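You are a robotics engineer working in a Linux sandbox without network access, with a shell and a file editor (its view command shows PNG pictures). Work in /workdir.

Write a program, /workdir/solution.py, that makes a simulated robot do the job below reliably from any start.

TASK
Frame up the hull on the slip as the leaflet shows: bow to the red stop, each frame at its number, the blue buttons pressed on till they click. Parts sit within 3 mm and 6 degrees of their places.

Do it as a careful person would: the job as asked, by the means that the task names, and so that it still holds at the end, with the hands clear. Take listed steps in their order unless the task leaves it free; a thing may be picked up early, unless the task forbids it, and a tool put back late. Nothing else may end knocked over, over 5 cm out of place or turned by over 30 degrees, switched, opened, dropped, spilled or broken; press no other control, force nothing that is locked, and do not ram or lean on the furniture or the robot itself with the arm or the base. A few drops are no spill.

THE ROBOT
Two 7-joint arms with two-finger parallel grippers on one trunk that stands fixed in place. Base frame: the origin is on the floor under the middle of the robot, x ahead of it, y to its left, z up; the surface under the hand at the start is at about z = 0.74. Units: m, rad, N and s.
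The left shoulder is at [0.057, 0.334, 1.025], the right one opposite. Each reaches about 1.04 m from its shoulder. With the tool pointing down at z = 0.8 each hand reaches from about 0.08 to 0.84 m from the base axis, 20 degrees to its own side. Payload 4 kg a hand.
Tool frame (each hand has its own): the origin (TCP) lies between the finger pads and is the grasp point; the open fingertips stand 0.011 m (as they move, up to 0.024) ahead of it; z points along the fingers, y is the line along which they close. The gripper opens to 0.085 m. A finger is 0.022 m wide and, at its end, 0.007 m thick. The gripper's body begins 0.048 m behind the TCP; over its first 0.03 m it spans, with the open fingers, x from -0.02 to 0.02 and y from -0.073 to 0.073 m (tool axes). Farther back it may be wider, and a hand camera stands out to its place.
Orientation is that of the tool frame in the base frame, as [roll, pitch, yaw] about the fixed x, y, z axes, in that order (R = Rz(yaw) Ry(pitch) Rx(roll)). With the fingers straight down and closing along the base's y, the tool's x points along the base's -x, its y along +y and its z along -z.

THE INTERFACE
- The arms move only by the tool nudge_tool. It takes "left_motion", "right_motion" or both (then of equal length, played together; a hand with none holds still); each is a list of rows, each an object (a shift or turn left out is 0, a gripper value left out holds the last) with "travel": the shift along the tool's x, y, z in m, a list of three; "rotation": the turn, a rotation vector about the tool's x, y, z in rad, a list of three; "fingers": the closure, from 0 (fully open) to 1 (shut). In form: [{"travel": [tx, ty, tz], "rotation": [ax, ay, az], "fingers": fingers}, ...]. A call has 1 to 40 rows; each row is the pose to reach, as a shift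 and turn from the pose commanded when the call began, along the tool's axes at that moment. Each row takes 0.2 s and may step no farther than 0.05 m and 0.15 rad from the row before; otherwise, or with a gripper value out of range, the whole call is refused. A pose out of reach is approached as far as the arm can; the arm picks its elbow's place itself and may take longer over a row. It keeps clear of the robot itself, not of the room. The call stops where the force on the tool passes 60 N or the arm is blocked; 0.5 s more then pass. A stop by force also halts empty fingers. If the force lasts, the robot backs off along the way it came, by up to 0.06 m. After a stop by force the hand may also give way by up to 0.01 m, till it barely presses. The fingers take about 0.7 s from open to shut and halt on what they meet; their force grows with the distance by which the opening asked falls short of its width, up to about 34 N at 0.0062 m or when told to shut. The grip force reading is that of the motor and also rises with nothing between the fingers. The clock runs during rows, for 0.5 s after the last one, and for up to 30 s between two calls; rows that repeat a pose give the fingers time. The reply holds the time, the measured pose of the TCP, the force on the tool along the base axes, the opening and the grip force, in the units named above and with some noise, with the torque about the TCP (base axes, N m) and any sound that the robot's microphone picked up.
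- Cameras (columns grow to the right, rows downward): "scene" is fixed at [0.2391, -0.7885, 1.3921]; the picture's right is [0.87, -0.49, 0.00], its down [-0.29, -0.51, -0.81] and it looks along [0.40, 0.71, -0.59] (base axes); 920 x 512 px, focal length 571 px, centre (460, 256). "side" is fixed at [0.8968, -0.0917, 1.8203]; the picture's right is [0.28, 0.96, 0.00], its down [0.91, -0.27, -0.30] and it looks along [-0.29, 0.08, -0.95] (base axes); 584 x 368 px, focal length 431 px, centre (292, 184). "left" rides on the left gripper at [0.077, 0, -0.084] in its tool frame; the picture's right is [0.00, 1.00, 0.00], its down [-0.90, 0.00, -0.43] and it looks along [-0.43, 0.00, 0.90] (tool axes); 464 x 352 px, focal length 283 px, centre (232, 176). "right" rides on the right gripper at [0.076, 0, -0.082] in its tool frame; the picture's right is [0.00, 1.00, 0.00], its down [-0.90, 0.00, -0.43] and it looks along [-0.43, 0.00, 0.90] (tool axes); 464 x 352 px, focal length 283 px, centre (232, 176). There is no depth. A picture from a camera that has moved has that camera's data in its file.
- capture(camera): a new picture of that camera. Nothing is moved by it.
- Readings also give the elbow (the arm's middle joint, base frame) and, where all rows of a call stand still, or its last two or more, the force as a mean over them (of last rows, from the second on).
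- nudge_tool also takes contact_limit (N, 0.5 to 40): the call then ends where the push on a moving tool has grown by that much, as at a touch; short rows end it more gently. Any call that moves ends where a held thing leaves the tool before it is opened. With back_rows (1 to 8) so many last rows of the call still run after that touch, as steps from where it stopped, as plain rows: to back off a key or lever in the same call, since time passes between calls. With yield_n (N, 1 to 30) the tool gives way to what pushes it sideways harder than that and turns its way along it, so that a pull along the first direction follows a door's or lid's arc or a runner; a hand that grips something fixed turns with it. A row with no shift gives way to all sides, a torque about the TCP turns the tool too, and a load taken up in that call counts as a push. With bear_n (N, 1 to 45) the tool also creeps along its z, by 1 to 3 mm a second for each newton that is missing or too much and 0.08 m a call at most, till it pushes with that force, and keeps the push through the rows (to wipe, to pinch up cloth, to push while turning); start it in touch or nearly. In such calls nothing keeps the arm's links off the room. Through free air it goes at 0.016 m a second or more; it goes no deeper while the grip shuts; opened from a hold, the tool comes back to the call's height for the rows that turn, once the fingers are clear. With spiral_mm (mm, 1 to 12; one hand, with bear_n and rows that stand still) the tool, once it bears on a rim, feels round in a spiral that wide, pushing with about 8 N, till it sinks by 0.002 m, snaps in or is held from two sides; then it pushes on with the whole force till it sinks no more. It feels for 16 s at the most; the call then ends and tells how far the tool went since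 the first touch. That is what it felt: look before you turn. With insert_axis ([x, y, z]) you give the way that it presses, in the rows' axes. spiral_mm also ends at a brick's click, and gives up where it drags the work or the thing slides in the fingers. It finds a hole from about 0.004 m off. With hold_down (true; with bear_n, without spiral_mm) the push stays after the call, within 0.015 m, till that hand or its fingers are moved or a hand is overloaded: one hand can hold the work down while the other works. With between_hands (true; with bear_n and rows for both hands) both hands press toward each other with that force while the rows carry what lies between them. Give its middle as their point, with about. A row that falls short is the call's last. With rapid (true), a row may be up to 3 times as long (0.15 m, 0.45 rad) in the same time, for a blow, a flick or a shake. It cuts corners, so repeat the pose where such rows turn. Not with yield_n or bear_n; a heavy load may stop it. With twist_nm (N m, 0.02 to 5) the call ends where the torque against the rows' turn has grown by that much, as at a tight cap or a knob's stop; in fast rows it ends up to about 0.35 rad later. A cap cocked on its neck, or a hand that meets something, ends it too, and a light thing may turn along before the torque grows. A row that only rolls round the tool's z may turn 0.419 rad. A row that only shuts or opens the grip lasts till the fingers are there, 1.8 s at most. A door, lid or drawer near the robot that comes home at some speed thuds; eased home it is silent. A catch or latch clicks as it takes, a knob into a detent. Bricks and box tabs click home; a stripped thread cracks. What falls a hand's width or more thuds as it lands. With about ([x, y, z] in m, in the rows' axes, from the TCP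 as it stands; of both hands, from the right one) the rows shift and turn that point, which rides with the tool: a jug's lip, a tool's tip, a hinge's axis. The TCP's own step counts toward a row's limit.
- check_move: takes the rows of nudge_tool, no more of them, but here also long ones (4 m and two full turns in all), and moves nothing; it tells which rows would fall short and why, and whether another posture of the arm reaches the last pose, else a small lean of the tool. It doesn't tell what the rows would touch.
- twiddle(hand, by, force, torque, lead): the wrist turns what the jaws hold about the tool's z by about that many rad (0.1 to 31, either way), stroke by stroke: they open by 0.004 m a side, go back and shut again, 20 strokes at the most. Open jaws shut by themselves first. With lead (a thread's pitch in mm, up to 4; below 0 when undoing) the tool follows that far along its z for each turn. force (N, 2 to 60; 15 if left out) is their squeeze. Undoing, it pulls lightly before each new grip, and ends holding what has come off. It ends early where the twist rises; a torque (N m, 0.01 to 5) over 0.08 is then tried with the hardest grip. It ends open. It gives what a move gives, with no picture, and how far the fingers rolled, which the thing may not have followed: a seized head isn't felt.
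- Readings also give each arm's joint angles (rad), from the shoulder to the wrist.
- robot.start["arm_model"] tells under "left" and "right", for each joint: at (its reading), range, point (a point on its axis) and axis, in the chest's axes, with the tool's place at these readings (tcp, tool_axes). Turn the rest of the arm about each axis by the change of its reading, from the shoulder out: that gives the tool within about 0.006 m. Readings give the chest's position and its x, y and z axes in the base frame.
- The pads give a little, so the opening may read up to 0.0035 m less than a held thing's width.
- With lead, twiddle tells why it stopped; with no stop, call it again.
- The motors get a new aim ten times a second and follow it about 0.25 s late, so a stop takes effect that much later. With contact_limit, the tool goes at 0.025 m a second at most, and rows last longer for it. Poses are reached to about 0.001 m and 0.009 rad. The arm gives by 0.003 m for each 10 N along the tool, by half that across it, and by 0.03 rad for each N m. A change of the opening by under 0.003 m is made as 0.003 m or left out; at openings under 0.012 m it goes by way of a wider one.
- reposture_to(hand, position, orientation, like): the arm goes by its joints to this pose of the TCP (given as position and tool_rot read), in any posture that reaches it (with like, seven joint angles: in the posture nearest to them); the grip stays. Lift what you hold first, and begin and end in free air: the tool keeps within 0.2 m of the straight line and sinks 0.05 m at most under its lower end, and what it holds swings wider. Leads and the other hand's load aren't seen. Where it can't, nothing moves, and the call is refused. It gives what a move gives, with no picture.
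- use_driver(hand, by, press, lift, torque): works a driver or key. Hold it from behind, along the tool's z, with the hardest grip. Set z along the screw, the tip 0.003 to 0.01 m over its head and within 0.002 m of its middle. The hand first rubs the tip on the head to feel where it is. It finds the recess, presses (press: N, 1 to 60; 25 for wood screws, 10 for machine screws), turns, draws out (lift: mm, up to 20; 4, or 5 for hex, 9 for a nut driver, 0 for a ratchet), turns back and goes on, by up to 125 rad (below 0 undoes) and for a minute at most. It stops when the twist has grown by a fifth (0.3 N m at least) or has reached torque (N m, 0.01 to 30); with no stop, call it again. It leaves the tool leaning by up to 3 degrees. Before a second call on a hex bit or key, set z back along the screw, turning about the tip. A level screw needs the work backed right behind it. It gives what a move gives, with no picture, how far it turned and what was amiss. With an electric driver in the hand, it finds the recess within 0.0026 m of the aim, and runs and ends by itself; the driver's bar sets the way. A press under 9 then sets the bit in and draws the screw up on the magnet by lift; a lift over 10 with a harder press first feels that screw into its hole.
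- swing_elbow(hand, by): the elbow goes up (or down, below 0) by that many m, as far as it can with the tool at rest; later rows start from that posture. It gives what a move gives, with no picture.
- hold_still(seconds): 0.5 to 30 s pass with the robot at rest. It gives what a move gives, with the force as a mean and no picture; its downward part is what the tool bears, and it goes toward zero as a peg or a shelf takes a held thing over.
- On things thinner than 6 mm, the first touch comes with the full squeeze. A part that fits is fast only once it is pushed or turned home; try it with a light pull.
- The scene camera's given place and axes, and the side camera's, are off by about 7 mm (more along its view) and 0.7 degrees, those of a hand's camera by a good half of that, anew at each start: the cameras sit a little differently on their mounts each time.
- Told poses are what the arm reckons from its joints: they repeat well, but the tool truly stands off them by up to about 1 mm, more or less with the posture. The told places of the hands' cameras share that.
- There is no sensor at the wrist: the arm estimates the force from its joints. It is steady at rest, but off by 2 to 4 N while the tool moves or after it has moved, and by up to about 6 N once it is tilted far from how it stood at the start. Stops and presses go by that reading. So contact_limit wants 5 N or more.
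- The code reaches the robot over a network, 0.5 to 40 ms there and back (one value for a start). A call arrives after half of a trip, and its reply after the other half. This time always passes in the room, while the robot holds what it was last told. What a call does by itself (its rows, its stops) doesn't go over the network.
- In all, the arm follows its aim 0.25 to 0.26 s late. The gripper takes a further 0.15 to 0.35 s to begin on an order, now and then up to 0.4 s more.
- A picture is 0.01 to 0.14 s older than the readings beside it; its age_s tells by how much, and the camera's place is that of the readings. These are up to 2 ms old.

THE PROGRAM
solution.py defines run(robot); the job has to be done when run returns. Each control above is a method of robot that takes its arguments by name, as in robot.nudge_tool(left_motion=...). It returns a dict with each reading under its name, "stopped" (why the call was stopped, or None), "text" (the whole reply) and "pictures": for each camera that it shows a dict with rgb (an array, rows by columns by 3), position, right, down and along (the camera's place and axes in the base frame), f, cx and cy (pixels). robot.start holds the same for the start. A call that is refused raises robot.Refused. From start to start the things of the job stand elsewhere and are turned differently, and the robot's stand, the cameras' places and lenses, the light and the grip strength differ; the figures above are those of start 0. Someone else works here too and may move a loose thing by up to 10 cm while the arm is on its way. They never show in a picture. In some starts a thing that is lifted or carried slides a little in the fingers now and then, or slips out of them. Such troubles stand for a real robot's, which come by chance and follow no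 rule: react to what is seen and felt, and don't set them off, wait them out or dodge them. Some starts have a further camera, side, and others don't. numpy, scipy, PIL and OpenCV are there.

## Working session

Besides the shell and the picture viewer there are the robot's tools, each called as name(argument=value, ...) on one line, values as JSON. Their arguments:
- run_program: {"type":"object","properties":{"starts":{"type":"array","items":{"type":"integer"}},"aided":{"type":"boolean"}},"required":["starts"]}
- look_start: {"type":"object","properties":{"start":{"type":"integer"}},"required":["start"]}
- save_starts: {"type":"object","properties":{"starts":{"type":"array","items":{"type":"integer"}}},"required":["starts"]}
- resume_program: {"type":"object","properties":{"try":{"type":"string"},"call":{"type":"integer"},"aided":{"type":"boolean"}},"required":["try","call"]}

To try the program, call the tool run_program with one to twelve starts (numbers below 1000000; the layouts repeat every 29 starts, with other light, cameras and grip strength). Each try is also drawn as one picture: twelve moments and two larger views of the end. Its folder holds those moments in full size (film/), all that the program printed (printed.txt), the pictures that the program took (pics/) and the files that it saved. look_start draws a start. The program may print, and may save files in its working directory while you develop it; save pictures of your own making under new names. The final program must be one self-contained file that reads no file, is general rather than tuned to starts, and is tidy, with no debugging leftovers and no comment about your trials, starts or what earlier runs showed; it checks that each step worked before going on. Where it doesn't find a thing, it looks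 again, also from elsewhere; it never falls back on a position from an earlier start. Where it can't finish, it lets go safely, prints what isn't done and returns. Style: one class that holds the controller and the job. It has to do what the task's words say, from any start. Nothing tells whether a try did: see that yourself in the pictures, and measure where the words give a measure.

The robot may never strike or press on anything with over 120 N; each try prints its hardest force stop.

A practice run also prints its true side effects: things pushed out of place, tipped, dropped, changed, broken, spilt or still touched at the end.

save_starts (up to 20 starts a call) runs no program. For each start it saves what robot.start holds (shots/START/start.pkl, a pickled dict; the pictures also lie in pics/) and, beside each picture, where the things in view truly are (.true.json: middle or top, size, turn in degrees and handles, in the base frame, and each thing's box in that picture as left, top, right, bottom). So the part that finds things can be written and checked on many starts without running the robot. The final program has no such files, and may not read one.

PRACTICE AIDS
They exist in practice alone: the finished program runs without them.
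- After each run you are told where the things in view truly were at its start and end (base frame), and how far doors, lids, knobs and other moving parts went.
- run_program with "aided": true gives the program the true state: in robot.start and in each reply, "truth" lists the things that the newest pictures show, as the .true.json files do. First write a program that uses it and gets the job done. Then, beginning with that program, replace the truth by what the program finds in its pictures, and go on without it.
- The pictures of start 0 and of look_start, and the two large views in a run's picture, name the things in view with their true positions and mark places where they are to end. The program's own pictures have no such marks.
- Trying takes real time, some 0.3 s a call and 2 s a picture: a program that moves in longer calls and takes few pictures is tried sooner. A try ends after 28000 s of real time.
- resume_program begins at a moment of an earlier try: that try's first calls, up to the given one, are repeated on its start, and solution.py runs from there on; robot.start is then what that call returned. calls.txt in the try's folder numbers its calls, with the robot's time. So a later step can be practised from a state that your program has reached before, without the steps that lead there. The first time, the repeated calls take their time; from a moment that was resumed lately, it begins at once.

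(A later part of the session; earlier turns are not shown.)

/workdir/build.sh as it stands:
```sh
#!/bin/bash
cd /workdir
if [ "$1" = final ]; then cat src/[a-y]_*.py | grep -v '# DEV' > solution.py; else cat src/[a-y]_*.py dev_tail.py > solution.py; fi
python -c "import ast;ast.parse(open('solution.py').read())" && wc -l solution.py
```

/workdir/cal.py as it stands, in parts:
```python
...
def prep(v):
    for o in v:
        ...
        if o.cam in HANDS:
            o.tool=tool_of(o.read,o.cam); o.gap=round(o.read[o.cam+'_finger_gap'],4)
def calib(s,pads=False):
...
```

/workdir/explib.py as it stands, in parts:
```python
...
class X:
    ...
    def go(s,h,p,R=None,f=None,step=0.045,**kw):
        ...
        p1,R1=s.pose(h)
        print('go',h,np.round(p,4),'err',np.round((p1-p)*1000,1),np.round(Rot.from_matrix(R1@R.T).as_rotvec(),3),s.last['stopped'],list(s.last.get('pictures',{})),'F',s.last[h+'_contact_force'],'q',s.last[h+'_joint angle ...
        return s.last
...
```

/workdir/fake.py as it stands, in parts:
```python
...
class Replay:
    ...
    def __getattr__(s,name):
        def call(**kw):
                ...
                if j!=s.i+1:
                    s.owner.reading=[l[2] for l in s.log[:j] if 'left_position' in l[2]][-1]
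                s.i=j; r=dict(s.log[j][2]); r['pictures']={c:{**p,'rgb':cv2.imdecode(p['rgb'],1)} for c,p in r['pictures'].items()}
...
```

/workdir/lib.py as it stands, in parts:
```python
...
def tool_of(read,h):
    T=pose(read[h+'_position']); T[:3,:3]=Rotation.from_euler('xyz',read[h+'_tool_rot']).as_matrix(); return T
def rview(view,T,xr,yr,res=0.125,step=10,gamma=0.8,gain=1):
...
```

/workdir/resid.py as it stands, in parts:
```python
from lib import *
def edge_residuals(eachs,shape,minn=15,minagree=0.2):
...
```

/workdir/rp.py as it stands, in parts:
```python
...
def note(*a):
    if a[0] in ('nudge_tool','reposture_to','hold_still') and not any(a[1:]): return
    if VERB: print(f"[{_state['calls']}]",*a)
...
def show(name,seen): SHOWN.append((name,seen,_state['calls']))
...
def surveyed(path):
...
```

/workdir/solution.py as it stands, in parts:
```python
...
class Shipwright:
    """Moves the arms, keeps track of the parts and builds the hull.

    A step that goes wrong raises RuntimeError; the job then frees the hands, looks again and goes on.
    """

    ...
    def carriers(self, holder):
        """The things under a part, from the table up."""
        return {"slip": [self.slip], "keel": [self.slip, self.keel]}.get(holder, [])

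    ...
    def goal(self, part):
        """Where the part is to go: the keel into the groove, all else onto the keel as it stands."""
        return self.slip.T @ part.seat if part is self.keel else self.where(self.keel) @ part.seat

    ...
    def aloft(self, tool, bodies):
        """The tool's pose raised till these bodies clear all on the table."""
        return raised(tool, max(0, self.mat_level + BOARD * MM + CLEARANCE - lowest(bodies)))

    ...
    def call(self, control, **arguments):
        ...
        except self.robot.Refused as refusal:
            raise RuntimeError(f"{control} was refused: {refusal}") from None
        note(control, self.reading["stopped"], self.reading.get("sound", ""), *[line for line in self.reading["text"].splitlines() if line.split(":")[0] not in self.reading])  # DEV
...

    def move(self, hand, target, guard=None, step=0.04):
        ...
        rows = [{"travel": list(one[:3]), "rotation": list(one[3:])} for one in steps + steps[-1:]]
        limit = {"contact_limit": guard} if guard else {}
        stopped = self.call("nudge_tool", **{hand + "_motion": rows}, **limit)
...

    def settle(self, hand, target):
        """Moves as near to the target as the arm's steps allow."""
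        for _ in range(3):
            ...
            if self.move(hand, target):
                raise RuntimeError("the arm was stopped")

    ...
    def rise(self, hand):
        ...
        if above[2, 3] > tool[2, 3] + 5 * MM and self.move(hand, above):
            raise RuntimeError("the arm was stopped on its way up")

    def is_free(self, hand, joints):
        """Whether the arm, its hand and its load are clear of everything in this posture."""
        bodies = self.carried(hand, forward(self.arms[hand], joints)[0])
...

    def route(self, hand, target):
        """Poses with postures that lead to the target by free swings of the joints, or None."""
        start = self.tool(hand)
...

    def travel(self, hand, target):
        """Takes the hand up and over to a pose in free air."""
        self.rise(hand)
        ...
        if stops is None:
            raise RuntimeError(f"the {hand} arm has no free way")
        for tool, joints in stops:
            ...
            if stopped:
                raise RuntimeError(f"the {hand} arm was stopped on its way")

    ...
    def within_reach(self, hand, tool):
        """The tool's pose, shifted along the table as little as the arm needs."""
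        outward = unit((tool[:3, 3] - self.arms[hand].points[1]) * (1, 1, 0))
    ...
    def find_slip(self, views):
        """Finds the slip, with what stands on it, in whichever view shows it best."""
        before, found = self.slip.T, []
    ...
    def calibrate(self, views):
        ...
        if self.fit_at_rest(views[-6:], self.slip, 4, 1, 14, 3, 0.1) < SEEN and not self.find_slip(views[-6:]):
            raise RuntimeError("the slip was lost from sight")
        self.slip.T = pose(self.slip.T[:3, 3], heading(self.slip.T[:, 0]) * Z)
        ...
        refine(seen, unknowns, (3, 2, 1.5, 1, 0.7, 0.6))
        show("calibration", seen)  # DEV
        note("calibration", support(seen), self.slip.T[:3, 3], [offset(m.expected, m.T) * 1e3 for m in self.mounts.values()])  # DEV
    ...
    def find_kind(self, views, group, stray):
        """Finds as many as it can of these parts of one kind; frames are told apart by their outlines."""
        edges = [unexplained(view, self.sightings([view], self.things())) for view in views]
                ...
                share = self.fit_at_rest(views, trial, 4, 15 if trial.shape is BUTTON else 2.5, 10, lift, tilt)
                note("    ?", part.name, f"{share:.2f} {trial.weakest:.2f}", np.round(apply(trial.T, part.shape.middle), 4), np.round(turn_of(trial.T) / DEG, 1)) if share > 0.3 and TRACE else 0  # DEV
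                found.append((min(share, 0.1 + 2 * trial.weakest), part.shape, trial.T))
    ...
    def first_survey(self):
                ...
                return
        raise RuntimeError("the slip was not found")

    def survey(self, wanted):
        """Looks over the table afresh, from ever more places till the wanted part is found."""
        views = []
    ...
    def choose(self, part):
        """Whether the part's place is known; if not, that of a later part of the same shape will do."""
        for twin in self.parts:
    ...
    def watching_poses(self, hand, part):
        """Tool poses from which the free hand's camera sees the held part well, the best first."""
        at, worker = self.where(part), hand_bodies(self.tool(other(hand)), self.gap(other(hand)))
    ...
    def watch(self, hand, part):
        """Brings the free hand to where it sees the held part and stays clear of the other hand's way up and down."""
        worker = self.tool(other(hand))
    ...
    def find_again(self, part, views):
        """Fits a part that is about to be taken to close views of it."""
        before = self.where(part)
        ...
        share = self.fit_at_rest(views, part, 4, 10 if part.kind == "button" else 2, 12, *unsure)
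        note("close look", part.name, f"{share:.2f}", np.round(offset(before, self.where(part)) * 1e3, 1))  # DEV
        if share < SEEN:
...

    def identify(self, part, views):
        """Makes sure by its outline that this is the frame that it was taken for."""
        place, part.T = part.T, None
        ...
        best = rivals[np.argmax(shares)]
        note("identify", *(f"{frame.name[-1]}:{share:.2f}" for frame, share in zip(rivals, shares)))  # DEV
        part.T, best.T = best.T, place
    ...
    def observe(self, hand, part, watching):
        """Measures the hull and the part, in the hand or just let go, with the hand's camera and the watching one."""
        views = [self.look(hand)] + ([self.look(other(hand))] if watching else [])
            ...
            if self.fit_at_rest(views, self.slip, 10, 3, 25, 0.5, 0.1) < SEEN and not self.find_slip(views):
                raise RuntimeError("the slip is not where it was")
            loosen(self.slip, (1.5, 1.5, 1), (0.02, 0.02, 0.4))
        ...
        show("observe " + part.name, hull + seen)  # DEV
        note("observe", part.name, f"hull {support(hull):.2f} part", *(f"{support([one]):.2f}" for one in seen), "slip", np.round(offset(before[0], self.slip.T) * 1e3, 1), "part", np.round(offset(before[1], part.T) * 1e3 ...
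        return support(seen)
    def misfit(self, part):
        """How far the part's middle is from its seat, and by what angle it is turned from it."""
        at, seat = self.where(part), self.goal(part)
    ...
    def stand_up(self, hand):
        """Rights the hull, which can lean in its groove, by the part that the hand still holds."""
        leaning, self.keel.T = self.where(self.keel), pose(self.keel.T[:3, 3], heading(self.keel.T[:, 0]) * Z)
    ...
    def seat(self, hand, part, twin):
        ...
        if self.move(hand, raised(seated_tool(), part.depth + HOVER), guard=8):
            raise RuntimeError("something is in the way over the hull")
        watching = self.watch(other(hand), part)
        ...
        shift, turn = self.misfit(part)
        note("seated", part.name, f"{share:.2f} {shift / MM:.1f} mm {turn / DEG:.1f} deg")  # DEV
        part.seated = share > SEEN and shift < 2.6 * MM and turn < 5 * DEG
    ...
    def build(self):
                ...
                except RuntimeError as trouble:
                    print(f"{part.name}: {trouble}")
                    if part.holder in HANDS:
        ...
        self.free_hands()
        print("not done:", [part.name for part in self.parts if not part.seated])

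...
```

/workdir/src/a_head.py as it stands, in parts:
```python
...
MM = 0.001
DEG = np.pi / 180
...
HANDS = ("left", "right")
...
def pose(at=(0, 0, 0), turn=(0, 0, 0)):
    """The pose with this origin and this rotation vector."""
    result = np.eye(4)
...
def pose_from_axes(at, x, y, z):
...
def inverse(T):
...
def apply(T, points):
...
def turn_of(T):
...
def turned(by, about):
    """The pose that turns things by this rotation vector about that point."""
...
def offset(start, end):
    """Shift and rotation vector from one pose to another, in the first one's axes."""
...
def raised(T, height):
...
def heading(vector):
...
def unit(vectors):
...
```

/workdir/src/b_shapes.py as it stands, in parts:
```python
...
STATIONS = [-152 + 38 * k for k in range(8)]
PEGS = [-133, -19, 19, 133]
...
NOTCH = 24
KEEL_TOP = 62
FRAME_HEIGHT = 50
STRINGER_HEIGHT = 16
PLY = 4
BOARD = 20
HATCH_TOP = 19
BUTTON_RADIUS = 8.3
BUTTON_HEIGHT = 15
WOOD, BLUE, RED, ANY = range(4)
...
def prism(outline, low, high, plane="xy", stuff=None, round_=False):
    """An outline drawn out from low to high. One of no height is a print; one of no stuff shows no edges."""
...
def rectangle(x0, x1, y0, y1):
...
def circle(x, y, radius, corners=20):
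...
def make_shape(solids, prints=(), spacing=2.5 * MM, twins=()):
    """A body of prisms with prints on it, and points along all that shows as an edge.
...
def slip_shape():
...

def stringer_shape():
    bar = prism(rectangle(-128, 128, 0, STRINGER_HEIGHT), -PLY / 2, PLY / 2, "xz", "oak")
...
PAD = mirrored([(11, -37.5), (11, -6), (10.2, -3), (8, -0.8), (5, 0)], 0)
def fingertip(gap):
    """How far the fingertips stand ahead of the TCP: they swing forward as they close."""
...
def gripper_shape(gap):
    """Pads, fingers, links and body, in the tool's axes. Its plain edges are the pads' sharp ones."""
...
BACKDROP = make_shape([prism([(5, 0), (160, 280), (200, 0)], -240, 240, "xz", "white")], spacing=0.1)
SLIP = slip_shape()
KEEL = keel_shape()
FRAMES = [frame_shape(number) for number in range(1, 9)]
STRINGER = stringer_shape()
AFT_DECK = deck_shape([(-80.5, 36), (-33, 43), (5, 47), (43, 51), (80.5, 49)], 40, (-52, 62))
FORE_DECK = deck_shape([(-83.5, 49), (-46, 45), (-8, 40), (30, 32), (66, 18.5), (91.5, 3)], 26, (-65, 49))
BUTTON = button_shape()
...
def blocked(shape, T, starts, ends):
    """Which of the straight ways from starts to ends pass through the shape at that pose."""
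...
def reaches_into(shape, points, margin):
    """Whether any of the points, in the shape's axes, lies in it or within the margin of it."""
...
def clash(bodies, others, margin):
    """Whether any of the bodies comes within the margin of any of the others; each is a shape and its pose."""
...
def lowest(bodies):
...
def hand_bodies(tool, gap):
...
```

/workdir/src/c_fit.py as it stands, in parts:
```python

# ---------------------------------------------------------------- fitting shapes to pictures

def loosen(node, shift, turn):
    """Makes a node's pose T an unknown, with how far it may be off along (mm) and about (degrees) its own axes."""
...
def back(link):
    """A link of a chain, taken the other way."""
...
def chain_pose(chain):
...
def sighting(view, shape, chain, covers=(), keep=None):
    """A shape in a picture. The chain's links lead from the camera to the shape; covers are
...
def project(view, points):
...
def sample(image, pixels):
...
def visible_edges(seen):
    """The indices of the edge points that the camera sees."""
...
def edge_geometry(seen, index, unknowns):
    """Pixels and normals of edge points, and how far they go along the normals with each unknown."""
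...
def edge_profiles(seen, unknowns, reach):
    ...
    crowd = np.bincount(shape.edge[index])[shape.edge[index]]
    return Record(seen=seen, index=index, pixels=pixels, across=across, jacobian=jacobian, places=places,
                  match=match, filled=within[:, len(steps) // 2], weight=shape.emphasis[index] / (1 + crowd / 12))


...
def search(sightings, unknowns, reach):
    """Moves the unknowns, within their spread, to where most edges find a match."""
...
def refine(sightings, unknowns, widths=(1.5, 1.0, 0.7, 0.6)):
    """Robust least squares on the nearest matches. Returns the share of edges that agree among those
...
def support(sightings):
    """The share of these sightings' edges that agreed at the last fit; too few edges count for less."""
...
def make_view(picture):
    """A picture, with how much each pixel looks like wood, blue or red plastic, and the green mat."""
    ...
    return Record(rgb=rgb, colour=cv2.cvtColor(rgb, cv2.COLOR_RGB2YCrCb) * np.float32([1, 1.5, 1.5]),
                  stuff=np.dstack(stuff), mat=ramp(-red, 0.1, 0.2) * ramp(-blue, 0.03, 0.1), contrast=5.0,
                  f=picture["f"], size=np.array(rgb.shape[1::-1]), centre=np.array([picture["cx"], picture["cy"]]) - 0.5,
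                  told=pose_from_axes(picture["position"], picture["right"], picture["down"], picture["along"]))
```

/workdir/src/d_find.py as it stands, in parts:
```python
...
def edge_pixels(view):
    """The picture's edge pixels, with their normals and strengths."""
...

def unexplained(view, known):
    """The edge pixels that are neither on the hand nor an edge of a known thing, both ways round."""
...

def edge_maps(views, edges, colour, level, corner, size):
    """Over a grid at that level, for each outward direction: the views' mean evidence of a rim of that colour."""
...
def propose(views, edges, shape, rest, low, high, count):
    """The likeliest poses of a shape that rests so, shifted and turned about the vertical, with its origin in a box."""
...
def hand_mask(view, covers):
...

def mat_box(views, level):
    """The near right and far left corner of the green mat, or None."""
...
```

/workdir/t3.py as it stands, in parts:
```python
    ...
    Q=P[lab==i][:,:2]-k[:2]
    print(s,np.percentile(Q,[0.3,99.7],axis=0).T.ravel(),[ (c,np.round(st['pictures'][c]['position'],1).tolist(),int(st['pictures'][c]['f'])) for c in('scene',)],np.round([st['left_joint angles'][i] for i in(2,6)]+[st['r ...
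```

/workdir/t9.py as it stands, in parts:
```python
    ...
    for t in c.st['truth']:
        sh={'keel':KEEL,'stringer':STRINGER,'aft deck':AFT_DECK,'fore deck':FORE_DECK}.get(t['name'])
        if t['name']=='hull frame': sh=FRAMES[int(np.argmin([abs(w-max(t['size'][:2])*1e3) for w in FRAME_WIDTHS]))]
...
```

View /workdir/tmp/a.png

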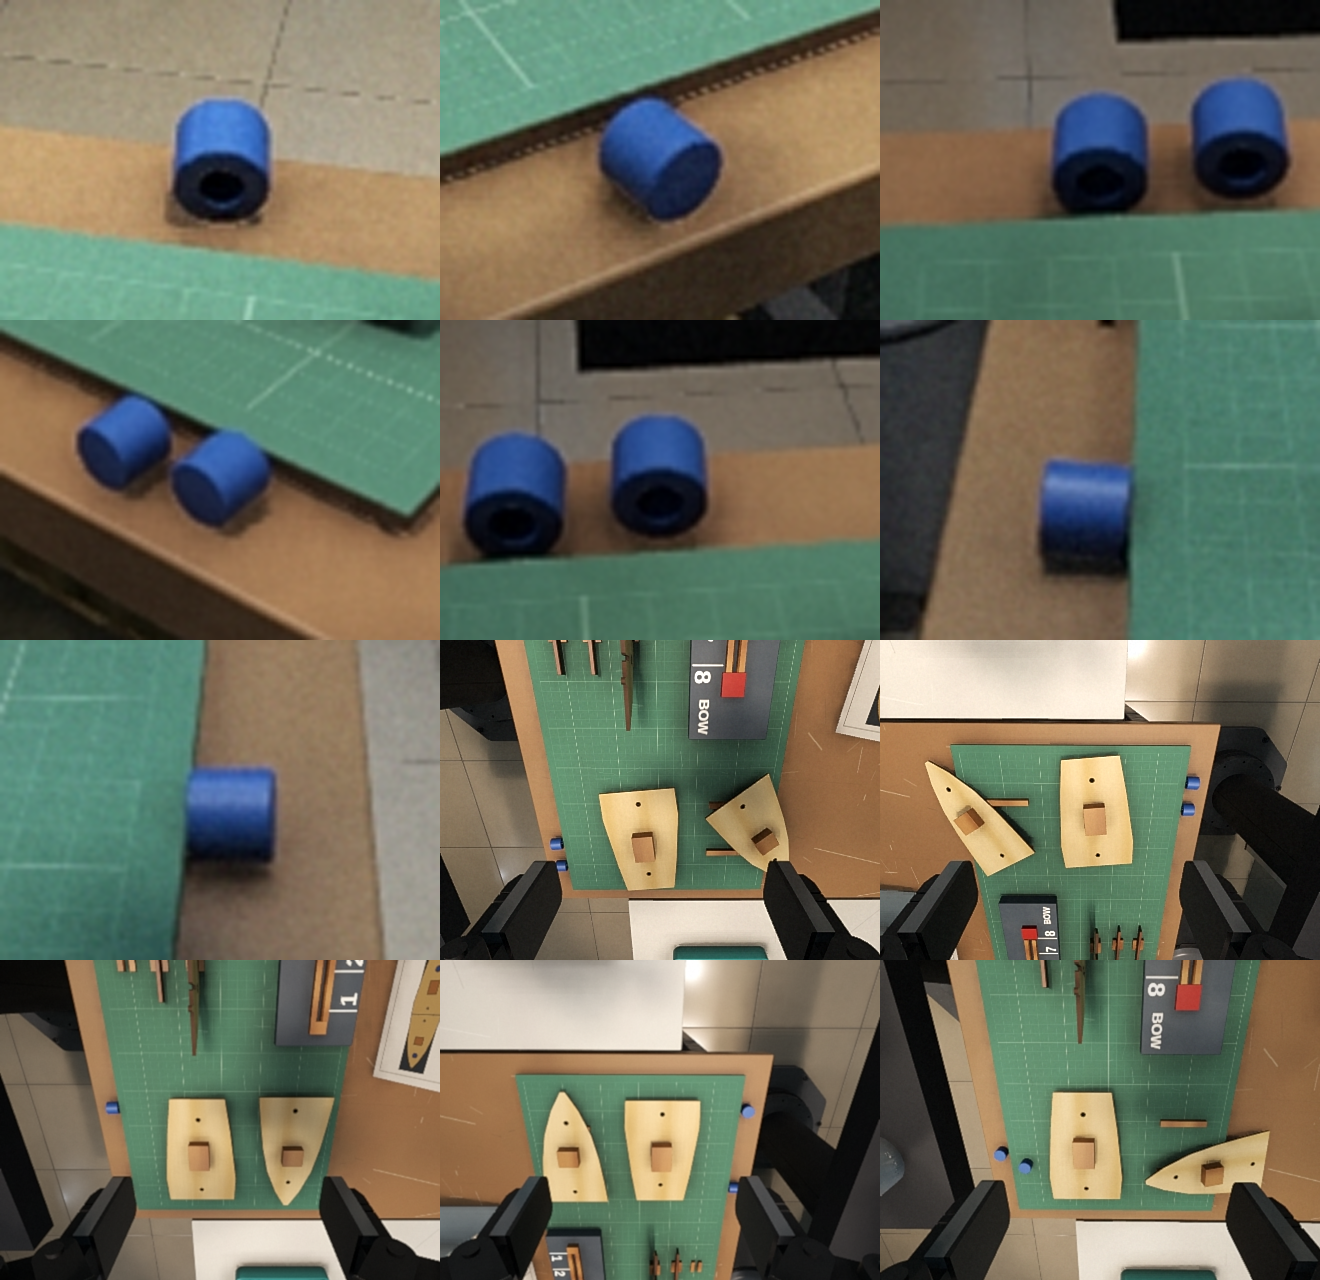

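```bash
cd /workdir && cp -r src tmp/src_v1 && python - <<'E'
def rep(a,b,n=1):
    global s
    assert s.count(a)>=1,a
    s=s.replace(a,b,n)
p='src/b_shapes.py'; s=open(p).read()
rep('''BOARD = 20
''','''BOARD = 20
MAT_THICKNESS = 8
MAT_HALF = np.array([150, 430])
''')
rep('''SLIP = slip_shape()
''','''MAT = make_shape([prism(rectangle(*np.outer(MAT_HALF, (-1, 1)).flat), -MAT_THICKNESS, 0, stuff="green")], spacing=6 * MM)
SLIP = slip_shape()
''')
open(p,'w').write(s)
p='src/c_fit.py'; s=open(p).read()
rep('''    return Record(seen=seen, index=index, pixels=pixels, across=across, jacobian=jacobian, places=places,
                  match=match, filled=within[:, len(steps) // 2], weight=shape.emphasis[index] / (1 + crowd / 12))
''','''    weight = shape.emphasis[index] / (1 + crowd / 12) * (1 - 0.9 * sample(view.claimed, pixels))
    return Record(seen=seen, index=index, jacobian=jacobian, places=places, match=match, weight=weight,
                  filled=within[:, len(steps) // 2])
''')
rep('''contrast=5.0,
''','''contrast=5.0,
                  claimed=np.zeros_like(red), hidden=np.zeros(red.shape, np.uint8),
''')
open(p,'w').write(s)
p='src/d_find.py'; s=open(p).read()
a=s.index('def unexplained('); b=s.index('def edge_maps(')
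s=s[:a]+'''def claim(view, known):
    """Marks the edges of known things in the view, so that they count little for anything else."""
    view.claimed = np.zeros_like(view.claimed)
    for seen in known:
        pixels, across, _, _ = edge_geometry(seen, visible_edges(seen), [])
        along = across[:, ::-1] * (3, -3)
        strokes = np.rint(np.stack([pixels - along, pixels + along], 1)).astype(np.int32)
        cv2.polylines(view.claimed, strokes, False, 1, 2)


def unexplained(view):
    """The edge pixels that are neither on the hand nor claimed, both ways round."""
    pixels, normals, strength = edge_pixels(view)
    free = (view.claimed + view.hidden)[pixels[:, 1].astype(int), pixels[:, 0].astype(int)] == 0
    return np.tile(pixels[free], (2, 1)), np.vstack([normals[free], -normals[free]]), np.tile(strength[free], 2)


'''+s[b:]
a=s.index('def mat_box(')
s=s[:a]+'''def darkness_of_end(view, T, height):
    """How squarely the view faces that end of a button, and how much darker its middle is than its rim."""
    face = chain_pose(view.chain) @ T @ pose(height * Z)
    facing = -np.sign(height - BUTTON.middle[2]) * face[:3, 2] @ unit(face[:3, 3])
    ring = np.c_[circle(0, 0, MM), np.zeros(20)]
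    ring = ring[ring @ T[2, :3] > -0.3 * MM]
    middle, rim = (np.median(sample(view.rgb, project(view, apply(face, radius * ring)))[:, 2]) for radius in (2, 6))
    return facing, 1 - (middle + 5) / (rim + 5)


GRID_STEP = 4 * MM
GRID = np.stack(np.meshgrid(np.arange(0.1, 1.0, GRID_STEP), np.arange(-0.9, 0.9, GRID_STEP), 0, indexing="ij"), -1)[:, :, 0]


def green_map(views, level):
    """Over the grid at that level: where some view shows the bare mat."""
    green = np.zeros(GRID.shape[:2], np.float32)
    for view in views:
        pixels = project(view, apply(chain_pose(view.chain), GRID + level * Z)).astype(np.float32)
        green = np.maximum(green, cv2.remap(view.mat * (1 - view.hidden), pixels, None, cv2.INTER_LINEAR))
    return (green > 0.6).astype(np.uint8)


def at_grid(values, points):
    cells = np.clip(np.rint((points - GRID[0, 0]) / GRID_STEP).astype(int)[:, :2], 0, np.array(values.shape) - 1)
    return values[cells[:, 0], cells[:, 1]]


def middle_of_mat(views, level):
    """The middle of the largest green patch, or None."""
    green = cv2.morphologyEx(green_map(views, level), cv2.MORPH_OPEN, np.ones((4, 4)))
    labels = cv2.connectedComponents(cv2.dilate(green, None, iterations=6))[1] * green
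    if np.count_nonzero(labels) < 3000:
        return None
    inner = GRID[labels == np.bincount(labels[labels > 0]).argmax()]
    return np.percentile(inner, (0.5, 99.5), axis=0).mean(0) + level * Z
'''
open(p,'w').write(s)
E
cat > src/f_plan.py <<'E'

# ---------------------------------------------------------------- the parts and the ways to hold them

def pinch(spot, closing, toward, tilt, width, opening, cost=0.0, beyond=6):
    """A grasp in a part's axes: the pads come in that way, leaning about the closing line, till they reach the spot."""
    along = pose(turn=tilt * DEG * closing)[:3, :3] @ toward
    across = np.cross(closing, along)
    deepest = (PAD * MM @ [across @ toward, along @ toward]).max()
    tip = np.array(spot) * MM + beyond * MM * (along - (along @ toward) * toward) - deepest * toward
    return Record(T=pose_from_axes(tip - fingertip(width * MM) * along, across, closing, along),
                  width=width * MM, opening=opening * MM, cost=cost)


def from_above(spots, closing, width, opening):
    return [pinch(spot, side * closing, -Z, tilt, width, opening, abs(spot[0]) / 50)
            for spot in spots for side in (1, -1) for tilt in range(-36, 37, 12)]


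def by_edges(places, height, faces=(1,)):
    """Grasps for a plate that lies flat."""
    return [pinch((x, -face * (PLY / 2 + 0.3), height / 2), side * Z, -face * Y, 0, height, height + 13, abs(x) / 100)
            for x in places for side in (1, -1) for face in faces]


def button_grasps():
    """By its side, deep or shallow and at a slant from either end; and by its two ends."""
    width, middle = 2 * BUTTON_RADIUS, BUTTON_HEIGHT / 2
    slants = [(0, 3.5), (0, -1.5), (12, 3.5), (24, 4), (24, -1.5), (36, 4.5), (48, 5), (60, 5)]
    by_side = [pinch((0, 0, middle - end * depth), Y, -end * Z, side * tilt, width, 29, (depth < 0) * 0.7, 3)
               for end in (1, -1) for tilt, depth in slants for side in (1, -1)[:1 + (tilt > 0)]]
    return by_side + [pinch((0, 0.6, middle), side * Z, -Y, 0, BUTTON_HEIGHT, 28) for side in (1, -1)]


def make_part(name, kind, shape, seat, depth, grasps):
    """Seat is its pose in the hull, depth how far it travels down into it. T is its pose in its holder's axes."""
    return Record(name=name, kind=kind, shape=shape, seat=seat, depth=depth * MM, grasps=grasps,
                  T=None, holder=None, grasp=None, seated=False, tried=[])


def kit():
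    """The parts in the leaflet's order."""
    def at(x, y, z, yaw=0):
        return pose(np.array([x, y, z]) * MM, yaw * DEG * Z)

    grasps = from_above([(x, 0, 32) for x in (0, -45, 45, -90, 90)], Y, PLY, 22) + by_edges((-57, 57), KEEL_TOP, (1, -1))
    parts = [make_part("keel", "keel", KEEL, at(-0.5, 0, 0), 10, grasps)]
    for k, x in enumerate(STATIONS):
        grasps = from_above([(18, 0, 30)], Y, PLY, 20) + by_edges((-15, 15), FRAME_HEIGHT)
        parts.append(make_part(f"frame {k + 1}", "frame", FRAMES[k], at(x, 0, KEEL_TOP - FRAME_HEIGHT, 90), FRAME_HEIGHT, grasps))
    for name, y in (("port stringer", NOTCH), ("starboard stringer", -NOTCH)):
        grasps = from_above([(0, 0, 4), (38, 0, 4), (76, 0, 4)], Y, PLY, 18) + by_edges((0, 40), STRINGER_HEIGHT)
        parts.append(make_part(name, "stringer", STRINGER, at(-19, y, KEEL_TOP - STRINGER_HEIGHT), STRINGER_HEIGHT, grasps))
    for name, shape, x, hatch in (("aft deck", AFT_DECK, -81, 40), ("fore deck", FORE_DECK, 84, 26)):
        grasps = from_above([(0, 0, 7)], Y, 28, 44) + from_above([(0, 0, 7)], X, hatch, hatch + 16)
        parts.append(make_part(name, name, shape, at(x, 0, KEEL_TOP), 13, grasps))
    for name, x in (("aft button", PEGS[0]), ("fore button", PEGS[-1])):
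        parts.append(make_part(name, "button", BUTTON, at(x, 0, KEEL_TOP + PLY), 9, button_grasps()))
    return parts


def resting(shape, turn, level):
    """The pose of a shape that is turned so and rests on that level, with its middle over the origin."""
    T = pose(turn=turn) @ pose(-shape.middle)
    return raised(T, level - lowest([(shape, T)]))


def strain(joints):
    """How awkward a posture is: the arm stretched, or the wrist near the end of its turn."""
    return 3 * max(0, 0.9 - joints[3]) + 2 * max(0, abs(joints[6]) - 2.3) + 2 * max(0, abs(joints[5]) - 1.7)


def vantage(target, azimuth, slant, distance):
    """The pose of a camera that looks at the target from that side, so far off the vertical, over its fingers."""
    along = -pose(turn=azimuth * DEG * Z)[:3, :3] @ [np.sin(slant * DEG), 0, np.cos(slant * DEG)]
    down = unit(Z - along[2] * along)
    return pose_from_axes(target - distance * along, np.cross(down, along), down, along)


def upright_tool(at, azimuth):
    """The tool pointing down, with its camera on that side."""
    return pose(at, azimuth * DEG * Z) @ pose(turn=np.pi * X)
E
cat > src/g_robot.py <<'E'

# ---------------------------------------------------------------- the robot and its job

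OPEN = 0.085
CLEARANCE = 0.135
HOVER = 0.02
RELEASE = 7 * MM
SEEN = 0.38
TRIES = 9
TRACE = False  # DEV


def other(hand):
    return "right" if hand == "left" else "left"


def side_of(hand):
    return 1 if hand == "left" else -1


class Shipwright:
    """Moves the arms, keeps track of the parts and builds the hull.

    A step that goes wrong raises RuntimeError; the job then clears the hands, looks again and goes on.
    """

    def __init__(self, robot):
        self.robot = robot
        self.reading = robot.start
        self.arms = {hand: arm_model(robot.start, hand) for hand in HANDS}
        self.mounts = {hand: Record(T=inverse(self.tool(hand)) @ make_view(robot.start["pictures"][hand]).told)
                       for hand in HANDS}
        self.parts = kit()
        self.keel = self.parts[0]
        self.slip = Record(name="slip", shape=SLIP, T=None, holder=None)
        self.mat = Record(name="mat", shape=MAT, T=pose((0.5, 0, 0.74 + MAT_THICKNESS * MM)), holder=None)
        self.bare = np.zeros(GRID.shape[:2], np.uint8)
        self.doubtful = []
        self.clicks = 0

    # ------------------------------------------------------------ what is where

    def tool(self, hand):
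        turn = Rotation.from_euler("xyz", self.reading[hand + "_tool_rot"])
        return pose(self.reading[hand + "_position"], turn.as_rotvec())

    def gap(self, hand):
        return float(np.clip(self.reading[hand + "_finger_gap"], 0, OPEN))

    def joints(self, hand):
        return np.array(self.reading[hand + "_joint angles"])

    @property
    def level(self):
        return self.mat.T[2, 3]

    def things(self):
        return [thing for thing in (self.mat, self.slip, *self.parts) if thing.T is not None]

    def hull(self):
        return [self.slip, *(part for part in self.parts if part.holder in ("slip", "keel"))]

    def held(self, hand):
        return [part for part in self.parts if part.holder == hand]

    def carriers(self, holder):
        """The things under a part, from the table up."""
        return {"slip": [self.slip], "keel": [self.slip, self.keel]}.get(holder, [])

    def holder_pose(self, holder):
        return self.tool(holder) if holder in HANDS else chain_pose(self.carriers(holder))

    def where(self, thing):
        return self.holder_pose(thing.holder) @ thing.T

    def middle(self, thing):
        return apply(self.where(thing), thing.shape.middle)

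    def give(self, part, holder):
        part.T, part.holder = inverse(self.holder_pose(holder)) @ self.where(part), holder

    def lose(self, part, why):
        part.T = part.holder = None
        raise RuntimeError(why)

    def goal(self, part):
        """Where the part is to go: the keel into the groove, all else onto the keel as it stands."""
        return self.slip.T @ part.seat if part is self.keel else self.where(self.keel) @ part.seat

    def obstacles(self, but=None):
        """The things at rest on the mat and the table, and the space behind the mat where the leaflet leans."""
        things = [thing for thing in self.things()[1:] if thing is not but and thing.holder not in HANDS]
        return [(thing.shape, self.where(thing)) for thing in things] + [(BACKDROP, self.mat.T @ pose(MAT_HALF[0] * MM * X))]

    def on_mat(self, points, margin):
        return (np.abs(apply(inverse(self.mat.T), points)[:, :2]) < MAT_HALF * MM + margin).all(1)

    def carried(self, hand, tool):
        return hand_bodies(tool, self.gap(hand)) + [(part.shape, tool @ part.T) for part in self.held(hand)]

    def aloft(self, tool, bodies):
        """The tool's pose raised till these bodies clear all on the table."""
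        return raised(tool, max(0, self.level + CLEARANCE - lowest(bodies)))

    # ------------------------------------------------------------ moving

    def call(self, control, **arguments):
        """Runs a control, counts the clicks, notices a part that has left the fingers, and tells whether it was stopped."""
        try:
            self.reading = getattr(self.robot, control)(**arguments)
        except self.robot.Refused as refusal:
            raise RuntimeError(f"{control} was refused: {refusal}") from None
        note(control, self.reading["stopped"], self.reading.get("heard", ""))  # DEV
        self.clicks += "snap" in str(self.reading.get("heard"))
        for hand in HANDS:
            for part in self.held(hand):
                if self.gap(hand) < part.grasp.width - 3 * MM:
                    self.lose(part, "it slipped out of the fingers")
        return bool(self.reading["stopped"])

    def follow(self, hand, waypoints, guard=None):
        """Moves through these poses. With a guard (N) it ends at a touch."""
        steps = [offset(self.tool(hand), waypoint) for waypoint in (*waypoints, waypoints[-1])]
        rows = [{"travel": list(step[:3]), "rotation": list(step[3:])} for step in steps]
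        return self.call("nudge_tool", **{hand + "_motion": rows}, **({"contact_limit": guard} if guard else {}))

    def move(self, hand, target, guard=None, step=0.04):
        start = self.tool(hand)
        return self.follow(hand, between(start, target, max(step, np.linalg.norm((target - start)[:3, 3]) / 38)), guard)

    def settle(self, hand, target):
        """Moves as near to the target as the arm's steps allow."""
        for _ in range(3):
            shift, turn = (target - self.tool(hand))[:3, 3], offset(self.tool(hand), target)[3:]
            if np.linalg.norm(shift[:2]) < 0.55 * MM and abs(shift[2]) < 1.5 * MM and np.abs(turn).max() < 0.006:
                return
            if self.move(hand, target):
                raise RuntimeError("the arm was stopped")

    def fingers(self, hand, gap):
        if abs(gap - self.gap(hand)) > 1 * MM:
            self.call("nudge_tool", **{hand + "_motion": [{"fingers": float(1 - gap / OPEN)}] * 2})

    def rise(self, hand):
        tool = self.tool(hand)
        above = self.aloft(tool, self.carried(hand, tool))
        if above[2, 3] > tool[2, 3] + 5 * MM and self.move(hand, above, step=0.025):
            raise RuntimeError("the arm was stopped on its way up")

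    def is_free(self, hand, joints):
        """Whether the arm, its hand and its load are clear of everything in this posture."""
        bodies, second = self.carried(hand, forward(self.arms[hand], joints)[0]), other(hand)
        return (lowest(bodies) > self.level + 0.05
                and apart(arm_line(self.arms[hand], joints), arm_line(self.arms[second], self.joints(second))) > 0.125
                and not clash(bodies, self.obstacles() + self.carried(second, self.tool(second)), 12 * MM))

    def route(self, hand, target):
        """Poses with postures that lead to the target by free swings of the joints, or None."""
        detours = [[]]
        for back_by, up in ((0.08, 0.03), (0.0, 0.08), (0.16, 0.08), (-0.08, 0.08)):
            ends = [pose([-back_by, 0, up]) @ end for end in (self.tool(hand), target)]
            detours += [ends[:1], ends[1:], ends]
        for detour in detours:
            stops = [(tool, posture(self.arms[hand], tool)) for tool in (*detour, target)]
            corners = [self.joints(hand), *(joints for _, joints in stops)]
            if all(joints is not None for joints in corners):
                if all(self.is_free(hand, joints) for a, b in zip(corners, corners[1:]) for joints in swing(a, b)):
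                    return stops
        return None

    def travel(self, hand, target):
        """Takes the hand up and over to a pose in free air."""
        self.rise(hand)
        stops = self.route(hand, target)
        if stops is None:
            raise RuntimeError(f"the {hand} arm has no free way")
        for tool, joints in stops:
            angles = Rotation.from_matrix(tool[:3, :3]).as_euler("xyz")
            if self.call("reposture_to", hand=hand, position=list(tool[:3, 3]), orientation=list(angles), like=list(joints)):
                raise RuntimeError(f"the {hand} arm was stopped on its way")

    def can_travel(self, hand, tool):
        joints = posture(self.arms[hand], tool)
        return joints is not None and self.is_free(hand, joints) and self.route(hand, tool) is not None

    def park(self, hand):
        spot = upright_tool([0.36, side_of(hand) * 0.56, self.level + 0.27], 0)
        if np.linalg.norm(self.tool(hand)[:3, 3] - spot[:3, 3]) > 0.02:
            self.travel(hand, spot)

    def within_reach(self, hand, tool):
        """The tool's pose, shifted along the table as little as the arm needs."""
        outward = unit((tool[:3, 3] - self.arms[hand].points[1]) * (1, 1, 0))
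        for shift in sorted(np.arange(-0.3, 0.2, 0.02), key=abs):
            if posture(self.arms[hand], pose(shift * outward) @ tool) is not None:
                return pose(shift * outward) @ tool
        return tool

    # ------------------------------------------------------------ seeing

    def look(self, hand):
        view = make_view(self.robot.capture(camera=hand)["pictures"][hand])
        view.hand, view.tool, view.other_tool = hand, Record(T=self.tool(hand)), self.tool(other(hand))
        view.chain = [back(self.mounts[hand]), back(view.tool)]
        view.gripper = gripper_shape(round(self.gap(hand), 4))
        view.covers = [(view.gripper, view.chain[:1])]
        view.covers += [(shape, view.chain + [T]) for shape, T in hand_bodies(view.other_tool, self.gap(other(hand)))]
        view.hidden = hand_mask(view, view.covers[:1])
        return view

    def look_from(self, hand, tools, gap=OPEN):
        """Pictures from those of the poses that the arm can get to, as they are asked for."""
        self.park(other(hand))
        for tool in tools:
            self.rise(hand)
            if self.can_travel(hand, tool):
                self.travel(hand, tool)
                self.fingers(hand, gap)
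                self.call("hold_still", seconds=0.5)
                yield self.look(hand)

    def chain(self, view, thing):
        if thing.holder == view.hand:
            return [view.chain[0], thing]
        return view.chain + ([view.other_tool] if thing.holder in HANDS else self.carriers(thing.holder)) + [thing]

    def sightings(self, views, things):
        def covers(view, thing):
            return view.covers + [(cover.shape, self.chain(view, cover)) for cover in self.things() if cover is not thing]

        return [sighting(view, thing.shape, self.chain(view, thing), covers(view, thing)) for view in views for thing in things]

    def fit(self, views, thing, shift, yaw, reach, lift=1.0, tilt=0.7):
        """Fits the pose of a thing at rest to the views, and tells how well they bear it out.
        It may be off by that shift and lift (mm), yaw and tilt (degrees), and by that reach in pixels."""
        seen = self.sightings(views, self.hull() if thing is self.slip else [thing])
        up = np.abs(self.where(thing)[2, :3])
        loosen(thing, shift + up * (lift - shift), tilt + up * (yaw - tilt))
        search(seen, [thing], reach)
        weakest = refine(seen, [thing])
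        show(getattr(thing, "name", ""), seen)  # DEV
        thing.weakest, thing.share = weakest, support(seen)  # DEV
        return min(support(seen), 0.1 + 2 * weakest)

    # ------------------------------------------------------------ finding things

    def overview(self, round_):
        """Pictures of the whole mat; each round looks from other places."""
        spots = [[(0.10, 0.10, 0), (0.0, 0.13, -90), (-0.02, 0.52, 90)], [(-0.14, 0.03, -70), (0.05, 0.35, 0)],
                 [(0.10, 0.2, 60), (0.14, 0.42, 45)], [(-0.14, 0.25, 90), (-0.08, 0.3, -60)]][round_]
        views = []
        for hand in HANDS:
            side, camera = side_of(hand), pose(-self.mounts[hand].T[0, 3] * X)
            tools = [upright_tool(self.mat.T[:3, 3] + (x, side * y, 0.27), side * azimuth) @ camera for x, y, azimuth in spots]
            views += self.look_from(hand, [self.within_reach(hand, tool) for tool in tools])
        return views

    def region(self, margin):
        """The near right and the far left corner of the mat with a margin."""
        return self.mat.T[:2, 3] + np.outer((-1, 1), MAT_HALF * MM + margin)

    def find_slip(self, views):
        """Finds the slip, with what stands on it, in whichever view shows it best."""
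        found, rest = [(SEEN, self.slip.T)], pose((self.level + BOARD * MM) * Z)
        for view in views:
            claim(view, [])
            for T in propose([view], [unexplained(view)], SLIP, rest, *self.region(0.05), 2):
                for turn in (0, np.pi):
                    self.slip.T = T @ pose(turn=turn * Z)
                    share = self.fit([view], self.slip, 5, 1.5, 10, 3, 0.3)
                    in_view = len(visible_edges(self.sightings([view], [self.slip])[0]))
                    found.append((share * min(1, in_view / (400 if len(self.hull()) == 1 else 150)), self.slip.T))
        share, self.slip.T = max(found, key=lambda one: one[0])
        note("slip", np.round([f[0] for f in found], 2))  # DEV
        return share > SEEN

    def calibrate(self, views):
        """Finds how each camera sits on its hand, from the finger pads and from the slip seen from three sides."""
        def pads(view):
            return sighting(view, view.gripper, view.chain[:1], keep=view.gripper.plain)

        close = []
        for hand in HANDS:
            for azimuth, gap in ((0, OPEN), (-65, 0.03), (65, 0.02)):
                tool = upright_tool(self.slip.T[:3, 3] + (-0.01, side_of(hand) * 0.06, CLEARANCE + 0.005), azimuth)
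                close += self.look_from(hand, [self.within_reach(hand, tool)], gap)
            own = [pads(view) for view in views + close if view.hand == hand]
            search(own, [loosen(self.mounts[hand], 5, 0.5)], 24)
            refine(own, [self.mounts[hand]])
        if self.fit(close, self.slip, 4, 1, 14, 3, 0.1) < SEEN and not self.find_slip(close):
            raise RuntimeError("the slip was lost from sight")
        self.slip.T = pose(self.slip.T[:3, 3], heading(self.slip.T[:, 0]) * Z)
        self.mat.T[2, 3] = self.slip.T[2, 3] - BOARD * MM
        views = views + close
        seen = self.sightings(views, [self.slip]) + [pads(view) for view in views]
        unknowns = [loosen(self.slip, 3, (0.002, 0.002, 1)), *self.mounts.values(), *(loosen(view.tool, 0.4, 0.12) for view in views)]
        refine(seen, unknowns, (3, 2, 1.5, 1, 0.7, 0.6))
        show("calibration", seen)  # DEV
        note("calibration", f"{support(seen):.2f}", self.slip.T[:3, 3], *(offset(m.expected, m.T) * 1e3 for m in self.mounts.values()))  # DEV
        self.mat.T[2, 3] = self.slip.T[2, 3] - BOARD * MM
        share = self.fit(views, self.mat, 5, 0.5, 10, 0.005, 0.001)
        note("mat", f"{share:.2f}", self.mat.T[:3, 3], turn_of(self.mat.T) / DEG)  # DEV
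        for view in views:
            view.hidden = hand_mask(view, view.covers[:1])
        return views

    def rests(self, part, stray):
        """How a part may rest: its turn, the level under it, and how unsure its height and tilt are."""
        if "deck" in part.kind:
            return [(0 * X, self.level + height, 5, 6) for height in ((0, 0.02) if stray else (0.008,))]
        table, flat = self.level - MAT_THICKNESS * MM, [90 * DEG * X, -90 * DEG * X][:2 if part is self.keel else 1]
        if not stray:
            return [(0 * X, self.level, 1, 0.7)]
        return [(0 * X, table, 1, 0.7), *((turn, level, 3, 2) for turn in flat for level in (self.level, table))]

    def find_kind(self, views, group, stray):
        """Finds as many as it can of these parts of one kind; frames are told apart by their outlines."""
        for view in views:
            claim(view, self.sightings([view], self.things()))
        edges, found = [unexplained(view) for view in views], []
        region = self.region(0.12 if stray or "deck" in group[0].kind else -0.002)
        for part in {id(part.shape): part for part in group}.values():
            for turn, level, lift, tilt in self.rests(part, stray):
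                for T in propose(views, edges, part.shape, resting(part.shape, turn, level), *region, 3 + len(group) // (1 + stray)):
                    trial = Record(shape=part.shape, T=T, holder=None)
                    found.append((self.fit(views, trial, 4, 2.5, 10, lift, tilt) - self.doubt(trial), trial))
                    note("    ?", part.name, f"{trial.share:.2f} {trial.weakest:.2f}", self.middle(trial), np.round(turn_of(trial.T) / DEG, 1)) if trial.share > 0.3 and TRACE else 0  # DEV
        for share, trial in sorted(found, key=lambda one: -one[0]):
            waiting = [part for part in group if part.T is None and part.shape is trial.shape]
            if share > SEEN and waiting and not self.is_taken(trial):
                waiting[0].T = trial.T
                note("  found", waiting[0].name, f"{share:.2f}", self.middle(trial), np.round(turn_of(trial.T) / DEG, 1))  # DEV

    def find_buttons(self, views, group):
        """Finds the blue spots that several views agree on. How a button lies is seen later, from close by."""
        spots = np.vstack([blue_spots(view, self.level + 4 * MM) for view in views])
        spots = spots[self.on_mat(spots, 0.15)]
        near = np.linalg.norm(spots[:, None] - spots, axis=2) < 0.011
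        trials = [Record(shape=BUTTON, T=pose(spots[row].mean(0) - BUTTON.middle), holder=None) for row in near]
        for votes, trial in sorted(zip(near.sum(1), trials), key=lambda one: 30 * self.doubt(one[1]) - one[0]):
            waiting = [part for part in group if part.T is None]
            if waiting and not self.is_taken(trial):
                waiting[0].T = trial.T
                note("  found", waiting[0].name, votes, self.middle(trial))  # DEV

    def doubt(self, thing):
        """What speaks against a find: that the same was sought there in vain before."""
        return 0.06 * sum(shape is thing.shape and np.linalg.norm(place - self.middle(thing)) < 0.03 for shape, place in self.doubtful)

    def is_taken(self, trial):
        """Whether a known part is there."""
        for part in self.parts:
            if part.T is not None:
                pieces = np.array_split(apply(inverse(self.where(part)) @ trial.T, trial.shape.wire), 12)
                shared = np.mean([reaches_into(part.shape, piece, 0.5 * MM) for piece in pieces])
                if shared > 0.3 or np.linalg.norm(self.middle(part) - self.middle(trial)) < 0.013:
                    return True
        return False

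    def find_parts(self, views):
        self.bare |= green_map(views, self.level)
        for stray in (False, True):
            for kind in ("keel", "aft deck", "fore deck", "frame", "stringer"):
                group = [part for part in self.parts if part.kind == kind and part.T is None]
                if group:
                    self.find_kind(views, group, stray)
        self.find_buttons(views, self.parts[-2:])

    def first_survey(self):
        views = [make_view(picture) for picture in self.robot.start["pictures"].values()]
        for view in views:
            view.chain = [inverse(view.told)]
        self.find_mat(views)
        for round_ in range(4):
            views = self.overview(round_)
            self.find_mat(views)
            if self.find_slip(views):
                self.find_parts(self.calibrate(views))
                return
        raise RuntimeError("the slip was not found")

    def find_mat(self, views):
        middle = middle_of_mat(views, self.level)
        if middle is not None:
            self.mat.T = pose(middle)

    def survey(self, wanted):
        """Looks over the table afresh, from ever more places till the wanted part is found."""
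        views = []
        for round_ in range(4):
            views += self.overview(round_)
            for view in views:
                claim(view, [])
            if self.fit(views, self.slip, 2, 0.5, 5, 0.05, 0.002) < SEEN:
                self.find_slip(views[-4:])
            for part in self.parts:
                if part.holder is None:
                    part.T = None
            self.find_parts(views)
            if self.choose(wanted):
                return
        raise RuntimeError("it was not found")

    def choose(self, part):
        """Whether the part's place is known; if not, that of a later part of the same shape will do."""
        for twin in self.parts:
            if part.T is None and twin.shape is part.shape and twin.T is not None and twin.holder is None:
                part.T, twin.T = twin.T, None
        return part.T is not None

    def confirm(self, part, share):
        if share < SEEN:
            self.doubtful.append((part.shape, self.middle(part)))
            self.lose(part, "it is not where it was")

    def examine(self, button):
        """Looks at a button from close by: whether it stands or lies, and which end has the hole."""
        middle = self.middle(button)
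        hand = "left" if middle[1] > 0 else "right"
        tools = [vantage(middle, azimuth, 45, 0.22) @ inverse(self.mounts[hand].T) for azimuth in (0, 70, -70, 125, -125, 35, -35)]
        views = list(itertools.islice(self.look_from(hand, tools), 3))
        spots = np.vstack([middle, *(blue_spots(view, middle[2]) for view in views)])[1:]
        spots = spots[np.linalg.norm(spots - middle, axis=1) < 0.018]
        middle, found = np.median(spots, axis=0) if len(spots) else middle, []
        for turn in [np.eye(4), *(pose(turn=yaw * DEG * Z) @ pose(turn=90 * DEG * X) for yaw in range(0, 180, 45))]:
            button.T, button.holder = pose(middle) @ turn @ pose(-BUTTON.middle), None
            self.fit(views, button, 4, 15, 14, 5, 1)
            found.append((self.fit(views, button, 1.5, 5, 6, 1.5, 1), button.T))
        share, button.T = max(found, key=lambda one: one[0])
        note("examine", np.round([f[0] for f in found], 2), self.middle(button), button.T[:3, 2])  # DEV
        self.confirm(button, share)
        ends = [(*darkness_of_end(view, button.T, height), height) for view in views for height in (0, BUTTON_HEIGHT * MM)]
        _, darkness, height = max(ends)
        note("ends", np.round([end for end in ends if end[0] > 0.2], 2).tolist())  # DEV
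        if (darkness > 0.3) != (height == 0):
            button.T = button.T @ turned(np.pi * X, BUTTON.middle)

    def identify(self, part, views):
        """Makes sure by its outline that this is the frame that it was taken for."""
        place, part.T, part.holder = self.where(part), None, None
        rivals = [frame for frame in self.parts if frame.kind == "frame" and frame.holder is None]
        shares = [self.fit(views, Record(shape=frame.shape, T=place, holder=None), 2, 0.5, 5, 0.3, 0.1) for frame in rivals]
        best = rivals[np.argmax(np.add(shares, [0.03 * (frame is part) for frame in rivals]))]
        note("identify", *(f"{frame.name[-1]}:{share:.2f}" for frame, share in zip(rivals, shares)))  # DEV
        part.T, best.T = best.T, place
        if best is not part:
            raise RuntimeError(f"that was {best.name}")

    # ------------------------------------------------------------ planning

    def holds(self, part, at, grasps=None, hands=HANDS):
        """The ways in which an arm can hold the part at that pose and rise from there, with how awkward each is."""
        found = []
        for twin, grasp in itertools.product(part.shape.twins, grasps or part.grasps):
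            tool = at @ twin @ grasp.T
            if tool[2, 2] > -0.45 or abs(tool[2, 1]) > 0.4:
                continue
            above = self.aloft(tool, hand_bodies(tool, 0) + [(part.shape, at)])
            for hand in hands:
                low = posture(self.arms[hand], tool)
                high = None if low is None else posture(self.arms[hand], above)
                if high is not None:
                    cost = max(strain(low), strain(high)) + 2 * np.arccos(min(-tool[2, 2], 1)) + 3 * abs(tool[2, 1])
                    found.append(Record(hand=hand, grasp=grasp, twin=twin, at=at, tool=tool, joints=low, cost=cost, room={}))
        return found

    def has_room(self, part, hold, gap):
        """Whether the hand, opened so far, can come down to the part."""
        if gap not in hold.room:
            points = np.vstack([apply(T, shape.wire) for shape, T in hand_bodies(hold.tool, gap)])
            floor = self.level - MAT_THICKNESS * MM * ~self.on_mat(points, 2 * MM)
            hands = (hand_bodies(raised(hold.tool, up), gap) for up in (0, 0.02, 0.05))
            hold.room[gap] = (points[:, 2] > floor - 0.8 * MM).all() and not any(clash(hand, self.obstacles(part), 1.5 * MM) for hand in hands)
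        return hold.room[gap]

    def risk(self, part, take):
        """What speaks against taking the part so: a try that failed, and stands or the like under the fingers."""
        points = apply(take.tool, gripper_shape(take.grasp.opening).wire)
        points = points[(points[:, 2] < self.level + 0.014) & self.on_mat(points, -5 * MM)]
        clutter = np.count_nonzero(at_grid(self.bare, points) == 0) / 15
        again = sum(np.abs(take.tool - tool).max() < 0.02 for tool in part.tried)
        return take.grasp.cost + min(clutter, 3) + 3 * again

    def takes(self, part):
        found = self.holds(part, self.where(part))
        for take in found:
            take.cost += self.risk(part, take)
        return found

    def pairs(self, part, takes, puts):
        """The pairs of holds by which one hand can take the part and put it, the easiest first."""
        def cost(pair):
            return pair[0].cost + pair[1].cost + 0.15 * np.abs(pair[0].joints - pair[1].joints).max()

        same = [(take, put) for take in takes for put in puts if take.hand == put.hand and take.grasp is put.grasp]
        for take, put in sorted(same, key=cost):
            if self.has_room(part, take, take.grasp.opening) and self.has_room(part, put, put.grasp.width + RELEASE):
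                yield take, put

    def plan_handover(self, part, takes, puts):
        """How one hand can take a plate and offer it to the other one in a grasp that seats it:
        the take, the offering tool's pose, and the other hand's grasp and twin."""
        ways = []
        for take, azimuth, x in itertools.product(takes, (0, -40, 40, 140, -140), (0.45, 0.55)):
            lean = pose(turn=-side_of(take.hand) * np.sign(np.cos(azimuth * DEG)) * -45 * DEG * X)
            offer = upright_tool([x, 0, self.level + 0.26], azimuth) @ lean
            giver = posture(self.arms[take.hand], offer)
            for put, twin in itertools.product(puts, part.shape.twins) if giver is not None else ():
                tool = offer @ inverse(take.grasp.T) @ twin @ put.grasp.T
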